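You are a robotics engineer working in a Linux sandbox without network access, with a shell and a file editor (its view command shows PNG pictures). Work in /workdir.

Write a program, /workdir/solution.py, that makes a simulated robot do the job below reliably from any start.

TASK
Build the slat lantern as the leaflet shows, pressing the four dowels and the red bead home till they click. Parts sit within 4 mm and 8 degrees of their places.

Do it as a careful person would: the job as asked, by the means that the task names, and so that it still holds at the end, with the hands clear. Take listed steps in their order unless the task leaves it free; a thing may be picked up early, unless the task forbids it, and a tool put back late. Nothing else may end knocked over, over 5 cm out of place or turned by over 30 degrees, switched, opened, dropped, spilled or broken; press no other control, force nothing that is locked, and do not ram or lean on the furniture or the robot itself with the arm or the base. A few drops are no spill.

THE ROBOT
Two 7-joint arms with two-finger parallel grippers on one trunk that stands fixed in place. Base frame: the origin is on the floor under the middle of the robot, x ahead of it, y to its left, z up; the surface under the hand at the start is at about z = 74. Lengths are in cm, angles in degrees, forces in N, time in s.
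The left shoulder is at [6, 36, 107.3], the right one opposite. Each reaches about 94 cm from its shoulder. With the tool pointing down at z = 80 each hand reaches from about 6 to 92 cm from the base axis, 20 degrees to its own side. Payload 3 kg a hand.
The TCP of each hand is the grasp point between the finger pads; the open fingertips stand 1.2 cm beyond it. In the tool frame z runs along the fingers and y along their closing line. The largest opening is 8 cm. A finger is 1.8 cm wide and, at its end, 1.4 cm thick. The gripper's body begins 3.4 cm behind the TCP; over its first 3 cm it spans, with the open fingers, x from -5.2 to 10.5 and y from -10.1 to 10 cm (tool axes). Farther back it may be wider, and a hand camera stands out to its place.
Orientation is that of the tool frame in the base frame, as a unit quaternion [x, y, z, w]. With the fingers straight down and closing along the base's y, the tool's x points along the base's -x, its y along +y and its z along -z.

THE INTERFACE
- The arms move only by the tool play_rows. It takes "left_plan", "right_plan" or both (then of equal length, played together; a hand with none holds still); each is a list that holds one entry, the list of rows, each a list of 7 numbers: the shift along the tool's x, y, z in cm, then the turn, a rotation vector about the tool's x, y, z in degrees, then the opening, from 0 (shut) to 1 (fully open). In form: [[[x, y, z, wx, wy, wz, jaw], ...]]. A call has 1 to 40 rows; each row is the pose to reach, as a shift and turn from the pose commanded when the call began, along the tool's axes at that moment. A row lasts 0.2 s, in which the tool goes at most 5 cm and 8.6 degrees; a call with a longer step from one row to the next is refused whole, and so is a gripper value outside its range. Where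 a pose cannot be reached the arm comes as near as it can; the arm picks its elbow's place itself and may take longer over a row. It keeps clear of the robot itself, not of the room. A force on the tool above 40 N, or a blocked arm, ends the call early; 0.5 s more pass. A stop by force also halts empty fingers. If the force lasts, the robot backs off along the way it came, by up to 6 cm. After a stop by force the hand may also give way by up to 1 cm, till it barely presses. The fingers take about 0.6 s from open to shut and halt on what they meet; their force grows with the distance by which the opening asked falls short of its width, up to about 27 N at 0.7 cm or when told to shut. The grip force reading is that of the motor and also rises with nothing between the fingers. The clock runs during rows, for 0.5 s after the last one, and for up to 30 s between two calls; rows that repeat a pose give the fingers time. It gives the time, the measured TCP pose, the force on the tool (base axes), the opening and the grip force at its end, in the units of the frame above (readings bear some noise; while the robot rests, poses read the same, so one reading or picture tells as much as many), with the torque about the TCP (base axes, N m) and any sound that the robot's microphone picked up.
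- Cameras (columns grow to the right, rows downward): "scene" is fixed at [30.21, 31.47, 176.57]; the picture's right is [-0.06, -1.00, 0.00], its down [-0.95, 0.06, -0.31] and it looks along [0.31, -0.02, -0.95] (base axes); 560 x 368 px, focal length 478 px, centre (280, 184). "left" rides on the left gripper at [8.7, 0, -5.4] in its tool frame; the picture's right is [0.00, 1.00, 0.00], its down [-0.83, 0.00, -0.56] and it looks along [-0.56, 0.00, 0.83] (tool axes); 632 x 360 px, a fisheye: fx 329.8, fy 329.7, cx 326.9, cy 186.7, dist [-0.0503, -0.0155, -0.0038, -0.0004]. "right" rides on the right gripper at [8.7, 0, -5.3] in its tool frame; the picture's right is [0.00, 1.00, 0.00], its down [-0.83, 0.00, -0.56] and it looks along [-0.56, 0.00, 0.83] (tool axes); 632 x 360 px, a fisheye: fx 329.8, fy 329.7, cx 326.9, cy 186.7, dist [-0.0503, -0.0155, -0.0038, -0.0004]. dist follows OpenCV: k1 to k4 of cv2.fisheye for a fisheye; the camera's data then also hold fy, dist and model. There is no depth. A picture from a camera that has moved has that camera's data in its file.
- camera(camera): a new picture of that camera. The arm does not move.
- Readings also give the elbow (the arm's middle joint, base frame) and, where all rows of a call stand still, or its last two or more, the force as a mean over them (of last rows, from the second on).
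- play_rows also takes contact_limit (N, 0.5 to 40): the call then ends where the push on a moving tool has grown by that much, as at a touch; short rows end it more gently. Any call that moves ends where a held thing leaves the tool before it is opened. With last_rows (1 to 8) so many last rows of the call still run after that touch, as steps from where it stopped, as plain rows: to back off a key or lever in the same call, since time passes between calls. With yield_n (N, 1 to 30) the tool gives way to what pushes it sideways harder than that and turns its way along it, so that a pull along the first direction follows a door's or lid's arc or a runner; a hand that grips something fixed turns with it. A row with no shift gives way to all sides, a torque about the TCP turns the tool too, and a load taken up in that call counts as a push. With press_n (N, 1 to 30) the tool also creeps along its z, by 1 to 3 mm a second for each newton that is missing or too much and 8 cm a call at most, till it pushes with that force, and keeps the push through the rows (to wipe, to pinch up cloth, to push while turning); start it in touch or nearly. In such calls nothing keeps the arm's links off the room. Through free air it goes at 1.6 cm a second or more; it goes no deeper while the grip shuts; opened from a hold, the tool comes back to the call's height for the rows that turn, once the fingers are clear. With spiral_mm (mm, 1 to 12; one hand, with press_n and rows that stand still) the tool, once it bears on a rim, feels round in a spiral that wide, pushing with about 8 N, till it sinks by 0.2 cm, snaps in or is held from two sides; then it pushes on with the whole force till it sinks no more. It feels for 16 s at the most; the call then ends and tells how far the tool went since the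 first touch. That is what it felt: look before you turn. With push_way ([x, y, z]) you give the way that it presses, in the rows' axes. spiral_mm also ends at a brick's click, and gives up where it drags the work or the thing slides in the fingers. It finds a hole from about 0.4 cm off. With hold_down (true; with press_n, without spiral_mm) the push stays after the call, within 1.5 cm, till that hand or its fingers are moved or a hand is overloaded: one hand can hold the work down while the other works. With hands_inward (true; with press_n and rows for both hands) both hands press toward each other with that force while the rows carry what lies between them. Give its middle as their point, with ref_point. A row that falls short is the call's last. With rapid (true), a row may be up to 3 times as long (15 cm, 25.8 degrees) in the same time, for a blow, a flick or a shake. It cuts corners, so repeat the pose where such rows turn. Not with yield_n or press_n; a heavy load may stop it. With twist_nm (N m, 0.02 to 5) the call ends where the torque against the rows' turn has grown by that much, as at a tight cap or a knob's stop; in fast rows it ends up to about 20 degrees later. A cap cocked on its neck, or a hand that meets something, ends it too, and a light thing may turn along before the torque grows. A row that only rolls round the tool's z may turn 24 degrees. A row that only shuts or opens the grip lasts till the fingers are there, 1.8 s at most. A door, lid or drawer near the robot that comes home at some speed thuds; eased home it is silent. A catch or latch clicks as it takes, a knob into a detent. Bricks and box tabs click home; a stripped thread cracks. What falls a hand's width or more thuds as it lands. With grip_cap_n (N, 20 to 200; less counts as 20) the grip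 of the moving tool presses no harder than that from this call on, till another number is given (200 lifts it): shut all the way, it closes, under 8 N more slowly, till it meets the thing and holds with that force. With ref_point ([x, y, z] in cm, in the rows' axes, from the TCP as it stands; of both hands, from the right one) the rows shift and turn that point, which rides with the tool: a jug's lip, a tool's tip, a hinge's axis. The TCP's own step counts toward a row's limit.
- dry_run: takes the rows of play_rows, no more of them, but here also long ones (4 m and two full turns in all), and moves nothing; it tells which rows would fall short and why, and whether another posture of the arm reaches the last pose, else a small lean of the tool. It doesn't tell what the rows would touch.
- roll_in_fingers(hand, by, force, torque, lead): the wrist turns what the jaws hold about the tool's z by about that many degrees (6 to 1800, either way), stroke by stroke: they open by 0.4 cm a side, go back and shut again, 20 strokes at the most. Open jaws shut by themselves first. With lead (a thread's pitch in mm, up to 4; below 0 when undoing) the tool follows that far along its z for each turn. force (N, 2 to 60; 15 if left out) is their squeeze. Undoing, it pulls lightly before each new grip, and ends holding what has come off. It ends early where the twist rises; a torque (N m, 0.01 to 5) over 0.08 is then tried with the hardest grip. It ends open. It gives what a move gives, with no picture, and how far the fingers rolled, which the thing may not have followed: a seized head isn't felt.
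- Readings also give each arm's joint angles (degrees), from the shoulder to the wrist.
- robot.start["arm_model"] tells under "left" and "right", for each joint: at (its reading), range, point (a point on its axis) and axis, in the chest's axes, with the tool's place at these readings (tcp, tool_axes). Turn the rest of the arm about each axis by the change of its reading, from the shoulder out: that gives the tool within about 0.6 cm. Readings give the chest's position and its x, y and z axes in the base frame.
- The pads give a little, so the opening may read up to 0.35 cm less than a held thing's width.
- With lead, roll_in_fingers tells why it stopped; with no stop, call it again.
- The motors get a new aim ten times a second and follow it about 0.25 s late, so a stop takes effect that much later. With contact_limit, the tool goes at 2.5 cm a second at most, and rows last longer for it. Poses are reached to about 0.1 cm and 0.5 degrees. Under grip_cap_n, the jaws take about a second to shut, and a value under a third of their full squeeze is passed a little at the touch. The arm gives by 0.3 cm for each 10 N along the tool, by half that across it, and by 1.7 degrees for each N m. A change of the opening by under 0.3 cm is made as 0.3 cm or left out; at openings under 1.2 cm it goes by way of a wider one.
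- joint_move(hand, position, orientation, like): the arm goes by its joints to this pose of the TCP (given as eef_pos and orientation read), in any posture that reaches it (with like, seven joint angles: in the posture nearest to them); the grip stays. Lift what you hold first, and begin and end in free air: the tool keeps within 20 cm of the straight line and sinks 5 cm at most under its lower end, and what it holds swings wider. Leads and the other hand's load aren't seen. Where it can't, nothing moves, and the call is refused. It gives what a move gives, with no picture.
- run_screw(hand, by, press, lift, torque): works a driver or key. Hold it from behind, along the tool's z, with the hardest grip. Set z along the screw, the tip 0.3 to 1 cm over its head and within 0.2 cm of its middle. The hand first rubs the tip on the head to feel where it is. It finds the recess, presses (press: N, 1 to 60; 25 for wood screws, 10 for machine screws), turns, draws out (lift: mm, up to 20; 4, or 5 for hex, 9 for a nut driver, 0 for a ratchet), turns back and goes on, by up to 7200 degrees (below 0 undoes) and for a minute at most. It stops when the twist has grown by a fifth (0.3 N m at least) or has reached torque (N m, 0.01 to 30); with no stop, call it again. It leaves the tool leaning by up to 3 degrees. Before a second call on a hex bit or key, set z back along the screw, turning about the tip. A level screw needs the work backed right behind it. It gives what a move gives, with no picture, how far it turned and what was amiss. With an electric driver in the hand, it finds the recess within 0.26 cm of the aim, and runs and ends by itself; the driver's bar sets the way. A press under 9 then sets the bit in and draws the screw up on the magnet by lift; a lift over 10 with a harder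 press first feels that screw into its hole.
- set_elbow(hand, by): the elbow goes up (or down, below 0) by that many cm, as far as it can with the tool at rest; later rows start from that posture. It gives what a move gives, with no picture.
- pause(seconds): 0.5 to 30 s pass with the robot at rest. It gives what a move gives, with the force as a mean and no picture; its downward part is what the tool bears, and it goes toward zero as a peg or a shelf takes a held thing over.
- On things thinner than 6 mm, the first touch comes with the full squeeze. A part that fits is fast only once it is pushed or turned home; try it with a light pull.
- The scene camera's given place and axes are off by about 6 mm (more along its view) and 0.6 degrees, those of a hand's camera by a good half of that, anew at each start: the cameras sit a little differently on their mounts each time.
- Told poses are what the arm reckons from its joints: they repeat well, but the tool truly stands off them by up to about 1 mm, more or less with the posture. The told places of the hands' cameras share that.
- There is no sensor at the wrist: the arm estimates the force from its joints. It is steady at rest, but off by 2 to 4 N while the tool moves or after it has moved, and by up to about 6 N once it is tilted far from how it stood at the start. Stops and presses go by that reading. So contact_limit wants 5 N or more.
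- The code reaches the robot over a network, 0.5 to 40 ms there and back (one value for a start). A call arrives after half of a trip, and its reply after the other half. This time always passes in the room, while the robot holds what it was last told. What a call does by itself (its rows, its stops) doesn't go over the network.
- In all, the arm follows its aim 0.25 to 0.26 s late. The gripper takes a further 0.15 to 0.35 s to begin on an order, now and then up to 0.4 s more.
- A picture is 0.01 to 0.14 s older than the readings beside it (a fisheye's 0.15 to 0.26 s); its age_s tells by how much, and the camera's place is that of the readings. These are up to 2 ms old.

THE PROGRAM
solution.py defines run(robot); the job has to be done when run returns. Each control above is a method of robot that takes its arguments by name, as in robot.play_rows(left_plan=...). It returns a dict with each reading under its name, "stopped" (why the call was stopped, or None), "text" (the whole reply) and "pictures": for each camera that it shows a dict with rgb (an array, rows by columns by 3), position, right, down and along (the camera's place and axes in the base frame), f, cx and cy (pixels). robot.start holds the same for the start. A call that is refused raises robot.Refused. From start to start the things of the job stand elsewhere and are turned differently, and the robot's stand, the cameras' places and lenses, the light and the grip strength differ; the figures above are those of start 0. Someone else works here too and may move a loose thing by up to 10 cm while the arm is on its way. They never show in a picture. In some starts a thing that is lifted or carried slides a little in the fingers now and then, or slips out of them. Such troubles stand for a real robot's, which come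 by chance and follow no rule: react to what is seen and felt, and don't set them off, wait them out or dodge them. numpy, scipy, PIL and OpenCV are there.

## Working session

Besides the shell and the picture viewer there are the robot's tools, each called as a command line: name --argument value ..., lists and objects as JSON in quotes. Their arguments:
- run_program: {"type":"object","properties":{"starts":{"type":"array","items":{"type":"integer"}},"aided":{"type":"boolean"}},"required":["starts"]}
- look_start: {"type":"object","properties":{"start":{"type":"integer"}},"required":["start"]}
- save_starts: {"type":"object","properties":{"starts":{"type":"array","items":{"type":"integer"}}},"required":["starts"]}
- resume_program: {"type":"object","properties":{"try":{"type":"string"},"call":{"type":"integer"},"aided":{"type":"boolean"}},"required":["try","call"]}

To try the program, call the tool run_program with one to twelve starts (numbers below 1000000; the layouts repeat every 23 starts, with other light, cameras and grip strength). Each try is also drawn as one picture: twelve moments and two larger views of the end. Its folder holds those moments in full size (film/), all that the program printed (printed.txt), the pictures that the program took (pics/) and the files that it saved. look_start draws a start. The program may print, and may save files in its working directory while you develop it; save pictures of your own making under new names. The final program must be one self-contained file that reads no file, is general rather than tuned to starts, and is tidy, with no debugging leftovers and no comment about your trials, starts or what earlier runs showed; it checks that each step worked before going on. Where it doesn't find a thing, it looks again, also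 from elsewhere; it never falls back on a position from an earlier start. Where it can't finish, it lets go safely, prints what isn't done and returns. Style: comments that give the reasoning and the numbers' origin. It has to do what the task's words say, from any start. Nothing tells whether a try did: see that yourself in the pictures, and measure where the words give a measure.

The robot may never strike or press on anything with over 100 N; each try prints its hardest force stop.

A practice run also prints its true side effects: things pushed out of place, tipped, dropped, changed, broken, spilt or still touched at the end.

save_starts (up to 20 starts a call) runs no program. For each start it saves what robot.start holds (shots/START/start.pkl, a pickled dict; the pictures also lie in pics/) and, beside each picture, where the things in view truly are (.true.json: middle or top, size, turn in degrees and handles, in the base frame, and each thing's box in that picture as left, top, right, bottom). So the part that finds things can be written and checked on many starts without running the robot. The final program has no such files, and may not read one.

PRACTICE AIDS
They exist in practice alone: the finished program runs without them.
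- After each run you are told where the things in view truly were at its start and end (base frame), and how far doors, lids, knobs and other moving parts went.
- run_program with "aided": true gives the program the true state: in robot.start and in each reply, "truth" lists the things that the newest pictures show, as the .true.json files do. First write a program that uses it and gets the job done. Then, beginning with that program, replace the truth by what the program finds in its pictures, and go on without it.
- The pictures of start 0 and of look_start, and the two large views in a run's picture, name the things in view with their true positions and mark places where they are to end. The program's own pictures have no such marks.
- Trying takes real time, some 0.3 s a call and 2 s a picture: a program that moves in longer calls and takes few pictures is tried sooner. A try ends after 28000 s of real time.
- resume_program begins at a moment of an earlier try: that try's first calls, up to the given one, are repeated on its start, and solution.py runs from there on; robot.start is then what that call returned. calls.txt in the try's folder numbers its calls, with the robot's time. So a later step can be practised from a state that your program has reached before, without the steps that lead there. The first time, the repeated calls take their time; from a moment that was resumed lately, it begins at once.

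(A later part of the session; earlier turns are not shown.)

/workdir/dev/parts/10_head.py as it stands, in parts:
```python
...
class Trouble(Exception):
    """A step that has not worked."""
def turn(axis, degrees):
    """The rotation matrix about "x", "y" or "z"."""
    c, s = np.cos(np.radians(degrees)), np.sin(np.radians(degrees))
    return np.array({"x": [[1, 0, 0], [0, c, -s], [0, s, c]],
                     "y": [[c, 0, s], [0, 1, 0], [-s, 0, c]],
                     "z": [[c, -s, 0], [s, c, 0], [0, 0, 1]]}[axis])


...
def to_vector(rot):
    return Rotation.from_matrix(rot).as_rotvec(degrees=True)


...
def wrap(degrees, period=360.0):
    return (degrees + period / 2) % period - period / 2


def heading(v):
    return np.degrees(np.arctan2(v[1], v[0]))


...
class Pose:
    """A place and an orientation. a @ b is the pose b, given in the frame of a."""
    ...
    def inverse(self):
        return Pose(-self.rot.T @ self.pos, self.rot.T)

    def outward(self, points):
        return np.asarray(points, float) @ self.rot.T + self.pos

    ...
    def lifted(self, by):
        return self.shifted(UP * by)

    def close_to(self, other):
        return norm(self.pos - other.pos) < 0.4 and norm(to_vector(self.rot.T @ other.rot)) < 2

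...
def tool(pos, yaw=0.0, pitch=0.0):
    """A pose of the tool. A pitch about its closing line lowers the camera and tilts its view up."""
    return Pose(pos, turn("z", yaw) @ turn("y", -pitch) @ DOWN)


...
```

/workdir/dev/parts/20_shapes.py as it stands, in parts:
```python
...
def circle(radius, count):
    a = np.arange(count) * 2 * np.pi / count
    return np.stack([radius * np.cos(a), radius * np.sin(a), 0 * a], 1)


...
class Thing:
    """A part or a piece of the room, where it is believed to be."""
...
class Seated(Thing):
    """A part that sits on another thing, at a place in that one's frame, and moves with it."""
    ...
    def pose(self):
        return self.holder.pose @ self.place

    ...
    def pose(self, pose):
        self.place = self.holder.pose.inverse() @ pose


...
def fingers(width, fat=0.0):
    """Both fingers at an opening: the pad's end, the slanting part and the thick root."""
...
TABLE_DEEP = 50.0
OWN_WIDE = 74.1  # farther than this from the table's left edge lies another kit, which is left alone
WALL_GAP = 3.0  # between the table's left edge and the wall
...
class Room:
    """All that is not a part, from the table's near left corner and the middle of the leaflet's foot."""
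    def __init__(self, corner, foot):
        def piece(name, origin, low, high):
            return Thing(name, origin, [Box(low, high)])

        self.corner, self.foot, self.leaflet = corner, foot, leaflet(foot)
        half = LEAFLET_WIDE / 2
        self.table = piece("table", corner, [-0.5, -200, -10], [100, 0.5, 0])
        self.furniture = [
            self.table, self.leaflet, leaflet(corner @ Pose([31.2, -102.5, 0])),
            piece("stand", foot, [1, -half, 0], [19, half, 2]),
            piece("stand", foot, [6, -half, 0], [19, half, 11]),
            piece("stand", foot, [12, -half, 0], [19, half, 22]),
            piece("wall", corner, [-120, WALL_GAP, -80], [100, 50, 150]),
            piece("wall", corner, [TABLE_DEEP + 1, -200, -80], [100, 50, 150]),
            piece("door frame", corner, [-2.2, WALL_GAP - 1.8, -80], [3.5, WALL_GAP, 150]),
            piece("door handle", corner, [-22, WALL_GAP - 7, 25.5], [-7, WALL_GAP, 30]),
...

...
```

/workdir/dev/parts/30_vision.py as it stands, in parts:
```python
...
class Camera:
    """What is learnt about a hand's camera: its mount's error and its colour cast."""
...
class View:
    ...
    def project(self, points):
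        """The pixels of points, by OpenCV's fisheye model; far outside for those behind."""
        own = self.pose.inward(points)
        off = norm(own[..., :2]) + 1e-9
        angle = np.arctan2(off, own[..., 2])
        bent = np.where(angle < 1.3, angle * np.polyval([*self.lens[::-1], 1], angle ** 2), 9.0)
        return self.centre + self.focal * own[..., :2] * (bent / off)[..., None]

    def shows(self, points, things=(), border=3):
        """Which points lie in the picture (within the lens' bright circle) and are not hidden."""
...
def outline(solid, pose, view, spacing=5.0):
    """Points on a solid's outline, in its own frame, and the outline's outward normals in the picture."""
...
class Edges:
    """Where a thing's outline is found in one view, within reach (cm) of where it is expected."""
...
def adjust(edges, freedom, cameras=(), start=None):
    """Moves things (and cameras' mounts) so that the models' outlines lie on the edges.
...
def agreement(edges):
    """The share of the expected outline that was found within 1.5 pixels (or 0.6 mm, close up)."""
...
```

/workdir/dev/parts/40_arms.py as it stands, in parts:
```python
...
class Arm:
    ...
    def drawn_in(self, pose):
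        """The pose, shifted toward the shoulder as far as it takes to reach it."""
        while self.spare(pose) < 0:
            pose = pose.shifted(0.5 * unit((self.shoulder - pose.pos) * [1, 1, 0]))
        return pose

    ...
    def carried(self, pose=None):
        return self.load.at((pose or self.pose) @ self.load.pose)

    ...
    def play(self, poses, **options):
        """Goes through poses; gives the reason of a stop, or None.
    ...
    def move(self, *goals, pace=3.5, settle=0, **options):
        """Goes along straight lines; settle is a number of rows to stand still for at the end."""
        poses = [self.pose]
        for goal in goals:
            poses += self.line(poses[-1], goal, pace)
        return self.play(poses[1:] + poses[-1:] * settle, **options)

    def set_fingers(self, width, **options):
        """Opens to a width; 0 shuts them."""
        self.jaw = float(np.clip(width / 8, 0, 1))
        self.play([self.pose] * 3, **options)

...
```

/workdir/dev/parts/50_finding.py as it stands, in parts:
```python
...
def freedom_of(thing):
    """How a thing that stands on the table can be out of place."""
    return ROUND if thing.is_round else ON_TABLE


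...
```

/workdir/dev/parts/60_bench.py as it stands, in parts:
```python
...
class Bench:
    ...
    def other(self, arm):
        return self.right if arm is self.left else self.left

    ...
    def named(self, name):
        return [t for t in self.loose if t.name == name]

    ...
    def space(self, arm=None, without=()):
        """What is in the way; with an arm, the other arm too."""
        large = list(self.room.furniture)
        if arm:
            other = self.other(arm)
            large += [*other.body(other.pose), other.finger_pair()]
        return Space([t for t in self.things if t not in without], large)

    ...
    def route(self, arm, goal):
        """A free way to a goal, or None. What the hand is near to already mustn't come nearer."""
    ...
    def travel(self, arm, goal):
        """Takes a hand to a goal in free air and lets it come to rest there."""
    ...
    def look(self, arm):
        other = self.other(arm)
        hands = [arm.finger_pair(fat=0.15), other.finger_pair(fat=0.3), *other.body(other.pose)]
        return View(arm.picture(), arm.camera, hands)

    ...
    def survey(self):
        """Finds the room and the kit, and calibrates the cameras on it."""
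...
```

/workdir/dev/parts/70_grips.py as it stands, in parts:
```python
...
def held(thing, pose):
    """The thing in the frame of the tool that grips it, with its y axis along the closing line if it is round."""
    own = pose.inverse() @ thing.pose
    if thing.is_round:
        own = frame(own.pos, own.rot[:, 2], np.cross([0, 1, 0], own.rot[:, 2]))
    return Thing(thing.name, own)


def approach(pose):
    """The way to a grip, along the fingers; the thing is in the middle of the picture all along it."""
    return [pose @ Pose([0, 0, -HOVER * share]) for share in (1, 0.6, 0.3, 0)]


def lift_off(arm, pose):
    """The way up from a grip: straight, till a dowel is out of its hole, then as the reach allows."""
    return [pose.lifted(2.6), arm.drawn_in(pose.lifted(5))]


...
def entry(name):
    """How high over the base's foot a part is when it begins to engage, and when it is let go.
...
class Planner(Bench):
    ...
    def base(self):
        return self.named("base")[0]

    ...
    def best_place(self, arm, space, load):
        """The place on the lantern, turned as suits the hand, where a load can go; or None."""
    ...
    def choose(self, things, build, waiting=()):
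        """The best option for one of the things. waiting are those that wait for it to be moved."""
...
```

View /workdir/v/a.png

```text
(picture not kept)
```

```bash
cd /workdir && python3 - <<'EOF'
p='dev/parts/20_shapes.py';s=open(p).read()
s=s.replace('''            piece("other kit", corner, [2.5, -84, 0], [17, -OWN_WIDE - 1, 4.5]),
            piece("other kit", corner, [17.5, -84, 0], [30, -OWN_WIDE, 7]),
            piece("other kit", corner, [2.5, -140, 0], [31, -82, 10])]''','''            piece("other kit", corner, [4, -79, 0], [15.5, -OWN_WIDE, 3.3]),
            piece("other kit", corner, [18.5, -79, 0], [28.7, -OWN_WIDE, 5]),
            piece("other kit", corner, [2.5, -92, 0], [31, -82, 5]),
            piece("other kit", corner, [2.5, -140, 0], [31, -92, 10])]''')
s=s.replace("OWN_WIDE = 74.3","OWN_WIDE = 74.1").replace("[31.5, -104, 0]","[31.2, -102.5, 0]")
open(p,'w').write(s)
EOF
export OMP_NUM_THREADS=1 OPENBLAS_NUM_THREADS=1; (timeout 570 python3 dev/plan_test.py 1 2 3 4 5 > /tmp/o1 2>&1 &  timeout 570 python3 dev/plan_test.py 6 7 8 9 10 11 > /tmp/o2 2>&1; wait); cat /tmp/o1 /tmp/o2
```

```text
1 20s tlp4 ss ddp12 ddp20 ddp28 ddp36 rs [ SHIFT:os ] [ SHIFT:ys ] [ NONE(green slat@[78.7 44.9])
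2 28s tlp4 ss ddp12 ddp20 ddp28 ddp36 rs rsp12 oso-1 [ NONE(blue slat@[75.9 28.9])
3 40s tlp-4 ss ddp12 ddp20 ddp28 ddp36 rs rs os os [ SHIFT:bs ] [ SHIFT:gs ] RAKE5:ysp24o2 ysp-12 NONE(yellow slat@[77.9 48.2])
4 38s tlp-4 ss ddp12 ddp20 ddp28 ddp36 rsp-12 [ SHIFT:gso-3 ] RAKE5:rsp14 rs os osp4 ys RAKE5:ysp24o2 ysp-12 gs gs bs RAKE7:bsp20o-2 bs NONE(roof@[ 91.9 -18. ])
5 32s tlp20 ss ddp12 ddp20 ddp28 ddp36 rs [ SHIFT:gs ] RAKE6:rsp20 rs os [ NONE(yellow slat@[76.  37.5])
6 24s SHIFT:tlRp4 tlp-4 SHIFT:ssRp36 ss ddp12 ddp20 ddp28 ddp36 rsp-20 [ SHIFT:gs ] RAKE4:rsp14 rs os osp12o-2 ys NONE(yellow slat@[61.  48.2])
7 32s tlp-4 ss ddp12 ddp20 ddp28 ddp36 rsp20o2 [ SHIFT:gs ] RAKE5:rsp8 rs os osp-4 ys ys gs gs bs NONE(blue slat@[74.3  5.2])
8 19s tlp4 ss ddp12 ddp20 ddp28 ddp36 rsp-4 [ SHIFT:gs ] RAKE4:rsp14 rs os os ys NONE(yellow slat@[65.7 48.5])
9 20s tlp4 ss ddp12 ddp20 ddp28 ddp36 rs RAKE5:rsp14 rs os os ys RAKE2:ysp14 ys gs NONE(green slat@[89.3 42.7])
10 10s tlp12 ss ddp12 ddp20 ddp28 ddp36 rs rsp-20 os osp4o2 ys NONE(yellow slat@[63.6 49. ])
11 9s tlp-4 ss ddp12 ddp20 ddp28 ddp36 rsp-20 NONE(red slat@[81.4 46.8])
```

```bash
cd /workdir && cat > dev/build.sh <<'EOF'
#!/bin/bash
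# build.sh [extra files]   dev build;   build.sh final   strips the DEV lines
cd /workdir; : > solution.py
first=1; extra="$@"; [ "$1" = final ] && extra=""
for f in dev/parts/*.py $extra; do [ $first = 1 ] || printf '\n\n' >> solution.py; first=0; cat $f >> solution.py; done
if [ "$1" = final ]; then sed -i '/# DEV$/d' solution.py; else printf '\n\n' >> solution.py; cat dev/trace.py >> solution.py; fi
python3 -m py_compile solution.py && wc -l solution.py
EOF
cat > dev/trace.py <<'EOF'
import pickle as _pickle, time as _time
np.set_printoptions(precision=2, suppress=True, linewidth=200)
_log = []
_calls = [0]
def trace(*a):
    def f(x):
        if isinstance(x, Pose): return f"({x.pos[0]:.2f},{x.pos[1]:.2f},{x.pos[2]:.2f} r{np.round(to_vector(x.rot),1)})"
        if isinstance(x, (float, np.floating)): return f"{x:.2f}"
        return str(x)
    with open("trace.txt", "a") as o: o.write(f"[{_calls[0]}] " + " ".join(f(x) for x in a) + "\n")
def snap(tag, views, things):
    ims = []
    for v in views:
        im = cv2.resize(v.rgb.astype(np.uint8), None, fx=1.5, fy=1.5, interpolation=cv2.INTER_CUBIC)
        for t in things:
            for s in t.solids:
                p, n = outline(s, t.pose, v, 4); P = t.pose.outward(p)
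                if len(P):
                    for u in v.project(P[v.shows(P)]): cv2.circle(im, tuple(int(k) for k in ((u + .5) * 1.5 - .5).round()), 0, (0, 255, 255), -1)
        ims.append(im[::-1, ::-1])
    cv2.imwrite(f"s{_calls[0]:04d}_{tag.replace(' ', '_')}.jpg", np.hstack(ims)[..., ::-1], [1, 92])
def keep(b):
    _pickle.dump(dict(calls=_calls[0], mounts=[(a.camera.mount, a.camera.grey, a.jaw) for a in (b.left, b.right)], room=(b.room.corner.pos, b.room.foot.pos),
        loose=[(t.name, t.pose.pos, t.pose.rot) for t in b.loose], seated=[(t.name, t.holder.name, t.place.pos, t.place.rot) for t in b.seated]), open(f"state{_calls[0]:04d}.pkl", "wb"))
def restore(b, path):
    d = _pickle.load(open(path, "rb")); _calls[0] = d["calls"]
    for a, (m, g, j) in zip((b.left, b.right), d["mounts"]): a.camera.mount, a.camera.grey, a.jaw = m, g, j
    b.room = Room(Pose(d["room"][0]), Pose(d["room"][1]))
    b.loose = [Thing(n, Pose(p, r)) for n, p, r in d["loose"]]
    b.seated = [Seated(n, b.named(h)[0], Pose(p, r)) for n, h, p, r in d["seated"]]
class Spy:
    def __init__(s, r): s._r = r; s.start = r.start; s.Refused = r.Refused
    def __getattr__(s, n):
        def call(**k):
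            _calls[0] += 1
            r = getattr(s._r, n)(**k)
            with open("replies.txt", "a") as o: o.write(f"[{_calls[0]}] {n} { {a: b for a, b in k.items() if 'plan' not in a} }\n{r['text']}\n")
            return r
        return call
EOF
cat > dev/parts/80_hands.py <<'EOF'
# ---------------------------------------------------------------------------------------------
# Handling parts
# ---------------------------------------------------------------------------------------------
class Handler(Planner):
    """Picks parts up, lines them up with the lantern and puts them down."""

    def scene(self):
        """All that can hide something from a camera."""
        return [*self.things, self.room.leaflet, *(a.carried() for a in (self.left, self.right) if a.load)]

    def refit(self, thing, view):
        """Fits a standing thing to a new picture; tells whether it was found there."""
        before = thing.pose
        riders = [t for t in self.on(thing) if t.kind in ("dowel", "roof")]
        score = fit(thing, [view], freedom_of(thing), self.scene(), riders=riders)
        trace("refit", thing.name, score, thing.pose.pos - before.pos, wrap(thing.pose.yaw - before.yaw))  # DEV
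        if score < 0.45:
            thing.pose = before
        return score >= 0.45

    def come_to(self, option):
        """Looks at a thing from just above it, and puts the fingers round it (or behind it)."""
        arm, thing, grip = option.arm, option.thing, option.grip
        own = thing.pose.inverse() @ grip.pose
        arm.set_fingers(grip.opening)
        self.travel(arm, approach(grip.pose)[0])
        view = self.look(arm)
        found = self.refit(getattr(thing, "holder", thing), view)
        snap("pick " + thing.name, [view], [thing])  # DEV
        if not found:
            raise Trouble(f"the {thing.name} isn't where it was")
        way = approach(thing.pose @ own)
        stopped = arm.move(way[1], way[-1], pace=0.5, contact_limit=TOUCH)
        trace("down", stopped, arm.pose.pos - way[-1].pos, arm.force, arm.joints)  # DEV
        if not arm.pose.close_to(way[-1]):
            arm.move(way[0])
            raise Trouble(f"something is in the way at the {thing.name}")

    def pick(self, option):
        arm, thing = option.arm, option.thing
        self.come_to(option)
        load = held(thing, arm.pose)
        load.pose.pos[1] = 0.0  # the fingers draw it to their middle
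        arm.set_fingers(0, grip_cap_n=20 if thing.kind == "shade" else 200)
        trace("gripped", thing.name, arm.width, arm.force, load.pose)  # DEV
        if not holds(arm, load):
            self.let_go(arm, option.grip.opening)
            raise Trouble(f"the fingers missed the {thing.name}")
        (self.loose if thing in self.loose else self.seated).remove(thing)
        arm.load = load
        stopped = arm.move(*lift_off(arm, arm.pose), pace=1.2)
        trace("lifted", stopped, arm.width, arm.force)  # DEV

    def let_go(self, arm, opening):
        """Opens the fingers and draws them back along themselves."""
        arm.set_fingers(opening)
        arm.load = None
        arm.move(arm.drawn_in(approach(arm.pose)[0]), pace=2)

    def see_load(self, arm, views):
        """Finds how the load sits in the fingers. The pads leave it free in their own plane only."""
        if not holds(arm, arm.load):
            raise Trouble(f"the {arm.load.name} has slipped out of the fingers")
        load = arm.carried()
        freedom = (1, 0.1, 1, 0.6, 8, 0 if load.is_round else 3 if load.kind == "roof" else 0.6)
        score = fit(load, views, freedom, [], (1.0, 0.5, 0.25, 0.15))
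        trace("load", load.name, score, arm.carried().pose.inverse() @ load.pose)  # DEV
        if score < 0.4:
            raise Trouble(f"the {load.name} isn't seen as it should sit in the fingers")
        arm.load = load.at(arm.pose.inverse() @ load.pose)

    def post_witness(self, arm):
        """Puts the other hand where it sees the load from the side; tells whether that could be done."""
        witness, target = self.other(arm), arm.carried().middle
        side = heading(arm.pose.rot[:, 1])
        side += 180 * (np.sin(np.radians(side)) * witness.sign > 0)
        for swerve, far, high in itertools.product((0, -20, 20, -35, 35), (24, 29), (17, 22)):
            place = target * [1, 1, 0] + UP * (TABLE + high) - far * turn("z", side + swerve)[:, 0]
            spot = tool(place, side + swerve, 14)
            if self.route(witness, spot):
                witness.set_fingers(8)
                self.travel(witness, spot)
                return True
        return False

    def register(self, view):
        """Ties a view to the base as the other camera sees it, so that their errors drop out."""
        view.told, grey = view.pose, view.camera.grey
        view.camera = Camera()
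        view.camera.grey = grey
        for reach in (0.6, 0.3):
            edges = [Edges(t, view, reach, self.scene()) for t in (self.base, *self.on(self.base))
                     if t.kind in ("base", "dowel", "roof")]
            adjust(edges, {}, [view.camera])
        trace("register", agreement(edges), view.camera.mount)  # DEV
        return view

    def over(self, arm, place, height):
        """The tool's pose that holds the load over a place on the base, with its foot at a height."""
        return (self.base.pose @ place).lifted(height - place.pos[2]) @ arm.load.pose.inverse()

    def aim(self, arm, place):
        """Lines the load up just over its place. Both are seen in one picture, and so alike in error."""
        height = entry(arm.load.name)[0] + 0.8
        self.travel(arm, self.over(arm, place, height))
        witnessed = arm.load.kind == "dowel" and self.post_witness(arm)
        for _ in range(4):
            views = [self.look(arm)]
            if not self.refit(self.base, views[0]):
                raise Trouble("the base isn't where it was")
            if witnessed:
                views.append(self.register(self.look(self.other(arm))))
            self.see_load(arm, views)
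            snap("aim " + arm.load.name, views, [arm.carried(), self.base, *self.on(self.base)])  # DEV
            goal = self.over(arm, place, height)
            settled = arm.pose.close_to(goal)
            trace("aim", goal.pos - arm.pose.pos, to_vector(goal.rot @ arm.pose.rot.T))  # DEV
            arm.move(goal, pace=1, settle=0 if settled else 2)
            if settled:
                return
        raise Trouble(f"the {arm.load.name} can't be lined up")

    def lower(self, arm, goal, limit=7.0):
        """Goes down gently till it touches; gives how far short of the goal it ended."""
        stopped = arm.move(goal, pace=0.25, contact_limit=limit)
        trace("lower", stopped, arm.pose.pos - goal.pos, arm.force, arm.width)  # DEV
        return arm.pose.pos[2] - goal.pos[2]


def holds(arm, load):
    """Whether the opening is that of the load; the pads give by up to 0.35."""
    return -0.5 < arm.width - GRIPS[load.kind][0] < 0.25
EOF
cat > dev/exp/e1.py <<'EOF'
def run(robot):
    b = Handler(Spy(robot)); L = b.left
    b.survey()
    for t in b.loose: trace(t.name, t.pose)
    trace(b.left.camera.mount, b.right.camera.mount, b.room.corner, b.room.foot)
    keep(b)
    for name in ("tea light", "shade"):
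        o = b.choose(b.named(name), True); trace(o.action, o.grip.pitch, o.blockers)
        b.pick(o)
        place = b.best_place(L, b.space(), L.load)
        b.aim(L, place)
        b.lower(L, b.over(L, place, place.pos[2] - 0.3))
        b.seated.append(Seated(name, b.base, place))
        b.let_go(L, GRIPS[L.load.kind][0] + 1.5)
        keep(b)
    o = b.choose(b.on(b.named("rack")[0]), True); trace(o.action, o.grip.pitch, o.blockers)
    b.pick(o)
    place = b.best_place(L, b.space(), L.load)
    b.aim(L, place)
    b.lower(L, b.over(L, place, place.pos[2] - 0.5))
    snap("in", [b.look(L), b.look(b.right)], [L.carried()])
    way = list(map(float, L.pose.rot.T @ -UP))
    for n in (8, 14, 20, 28):
        L.play([L.pose] * 6, press_n=n, push_way=way)
        trace("press", n, L.carried().pose.pos, L.force, L.text.split("\n")[:3])
    snap("in", [b.look(L), b.look(b.right)], [L.carried()])
    b.seated.append(Seated("dowel", b.base, place))
    b.let_go(L, 2.5)
    snap("out", [b.look(L), b.look(b.right)], b.on(b.base))
    keep(b)
EOF
dev/build.sh dev/exp/e1.py
```

```text
1513 solution.py
```

run_program --starts '[9]'

```text
start 9: the program crashed; ended at 91 s after 33 calls; force stops 0; side effects: ln light is still touched; picture: runs/008_start9/film.png
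truly, at the start (base frame, cm): lantern base middle [74.8, 14.6, 75.5], turned -89.0 degrees; battery tea light middle [73.4, -2.5, 75.7], turned 155.0 degrees; cut bottle shade middle [55.1, 21.6, 77.3], turned -91.0 degrees; red slat middle [60.4, 38.3, 74.7], turned 155.0 degrees; red slat middle [74.7, 47.9, 74.7], turned 1.0 degrees; orange slat middle [62.7, 28.3, 74.7], turned -5.0 degrees; orange slat middle [74.8, 32.7, 74.7], turned 3.0 degrees; yellow slat middle [60.0, 44.2, 74.7], turned 0.0 degrees; yellow slat middle [76.0, 37.5, 74.7], turned 0.0 degrees; green slat middle [60.7, 5.5, 74.7], turned 8.0 degrees; green slat middle [89.3, 42.7, 74.7], turned 168.0 degrees; blue slat middle [61.7, 32.6, 74.7], turned 2.0 degrees; blue slat middle [72.5, 24.0, 74.7], turned -3.0 degrees; lantern roof middle [63.8, -14.9, 75.8], turned -93.0 degrees; dowel middle [79.5, -0.5, 79.5], turned 180.0 degrees; dowel middle [79.5, -4.5, 79.5], turned 180.0 degrees
truly, at the end (base frame, cm): lantern base middle [74.8, 14.6, 75.5], turned -89.0 degrees; battery tea light middle [74.8, 14.5, 79.7], turned 171.0 degrees; cut bottle shade middle [55.1, 21.6, 77.3], turned -91.0 degrees; red slat middle [60.4, 38.3, 74.7], turned 155.0 degrees; red slat middle [74.7, 47.9, 74.7], turned 1.0 degrees; orange slat middle [62.7, 28.3, 74.7], turned -5.0 degrees; orange slat middle [74.8, 32.7, 74.7], turned 3.0 degrees; yellow slat middle [76.0, 37.5, 74.7], turned 0.0 degrees; green slat middle [60.7, 5.5, 74.7], turned 8.0 degrees; green slat middle [89.3, 42.7, 74.7], turned 168.0 degrees; blue slat middle [61.7, 32.6, 74.7], turned 2.0 degrees; blue slat middle [72.5, 24.0, 74.7], turned -3.0 degrees; lantern roof middle [63.8, -14.9, 75.8], turned -93.0 degrees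; dowel middle [79.5, -0.5, 79.5], turned 180.0 degrees; dowel middle [79.5, -4.5, 79.5], turned 180.0 degrees; dowel middle [79.5, -8.5, 79.5], turned 180.0 degrees
Traceback (most recent call last):
  File "solution.py", line 1453, in run
    b.aim(L, place)
    ~~~~~^^^^^^^^^^
  File "solution.py", line 1421, in aim
    self.see_load(arm, views)
    ~~~~~~~~~~~~~^^^^^^^^^^^^
  File "solution.py", line 1377, in see_load
    raise Trouble(f"the {load.name} isn't seen as it should sit in the fingers")
<run_path>.Trouble: the tea light isn't seen as it should sit in the fingers
```

```bash
cd /workdir && wc -l dev/parts/*.py dev/exp/*.py dev/trace.py solution.py && cat dev/build.sh && ls runs runs/008_start9
```

```text
   143 dev/parts/10_head.py
   238 dev/parts/20_shapes.py
   231 dev/parts/30_vision.py
   129 dev/parts/40_arms.py
   171 dev/parts/50_finding.py
   149 dev/parts/60_bench.py
   233 dev/parts/70_grips.py
   132 dev/parts/80_hands.py
    30 dev/exp/e1.py
    18 dev/exp/survey0.py
    39 dev/trace.py
  1513 solution.py
  3026 total
#!/bin/bash
# build.sh [extra files]   dev build;   build.sh final   strips the DEV lines
cd /workdir; : > solution.py
first=1; extra="$@"; [ "$1" = final ] && extra=""
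for f in dev/parts/*.py $extra; do [ $first = 1 ] || printf '\n\n' >> solution.py; first=0; cat $f >> solution.py; done
if [ "$1" = final ]; then sed -i '/# DEV$/d' solution.py; else printf '\n\n' >> solution.py; cat dev/trace.py >> solution.py; fi
python3 -m py_compile solution.py && wc -l solution.py
runs:
003_start5
004_start1
005_start1
006_start1
007_start23
007_start25
007_start26
007_start27
007_start29
007_start30
007_start32
007_start33
007_start36
007_start37
007_start38
007_start42
008_start9

runs/008_start9:
calls.txt
film
film.png
pics
printed.txt
replies.txt
s0028_pick_tea_light.jpg
solution.py
state0025.pkl
trace.txt
```

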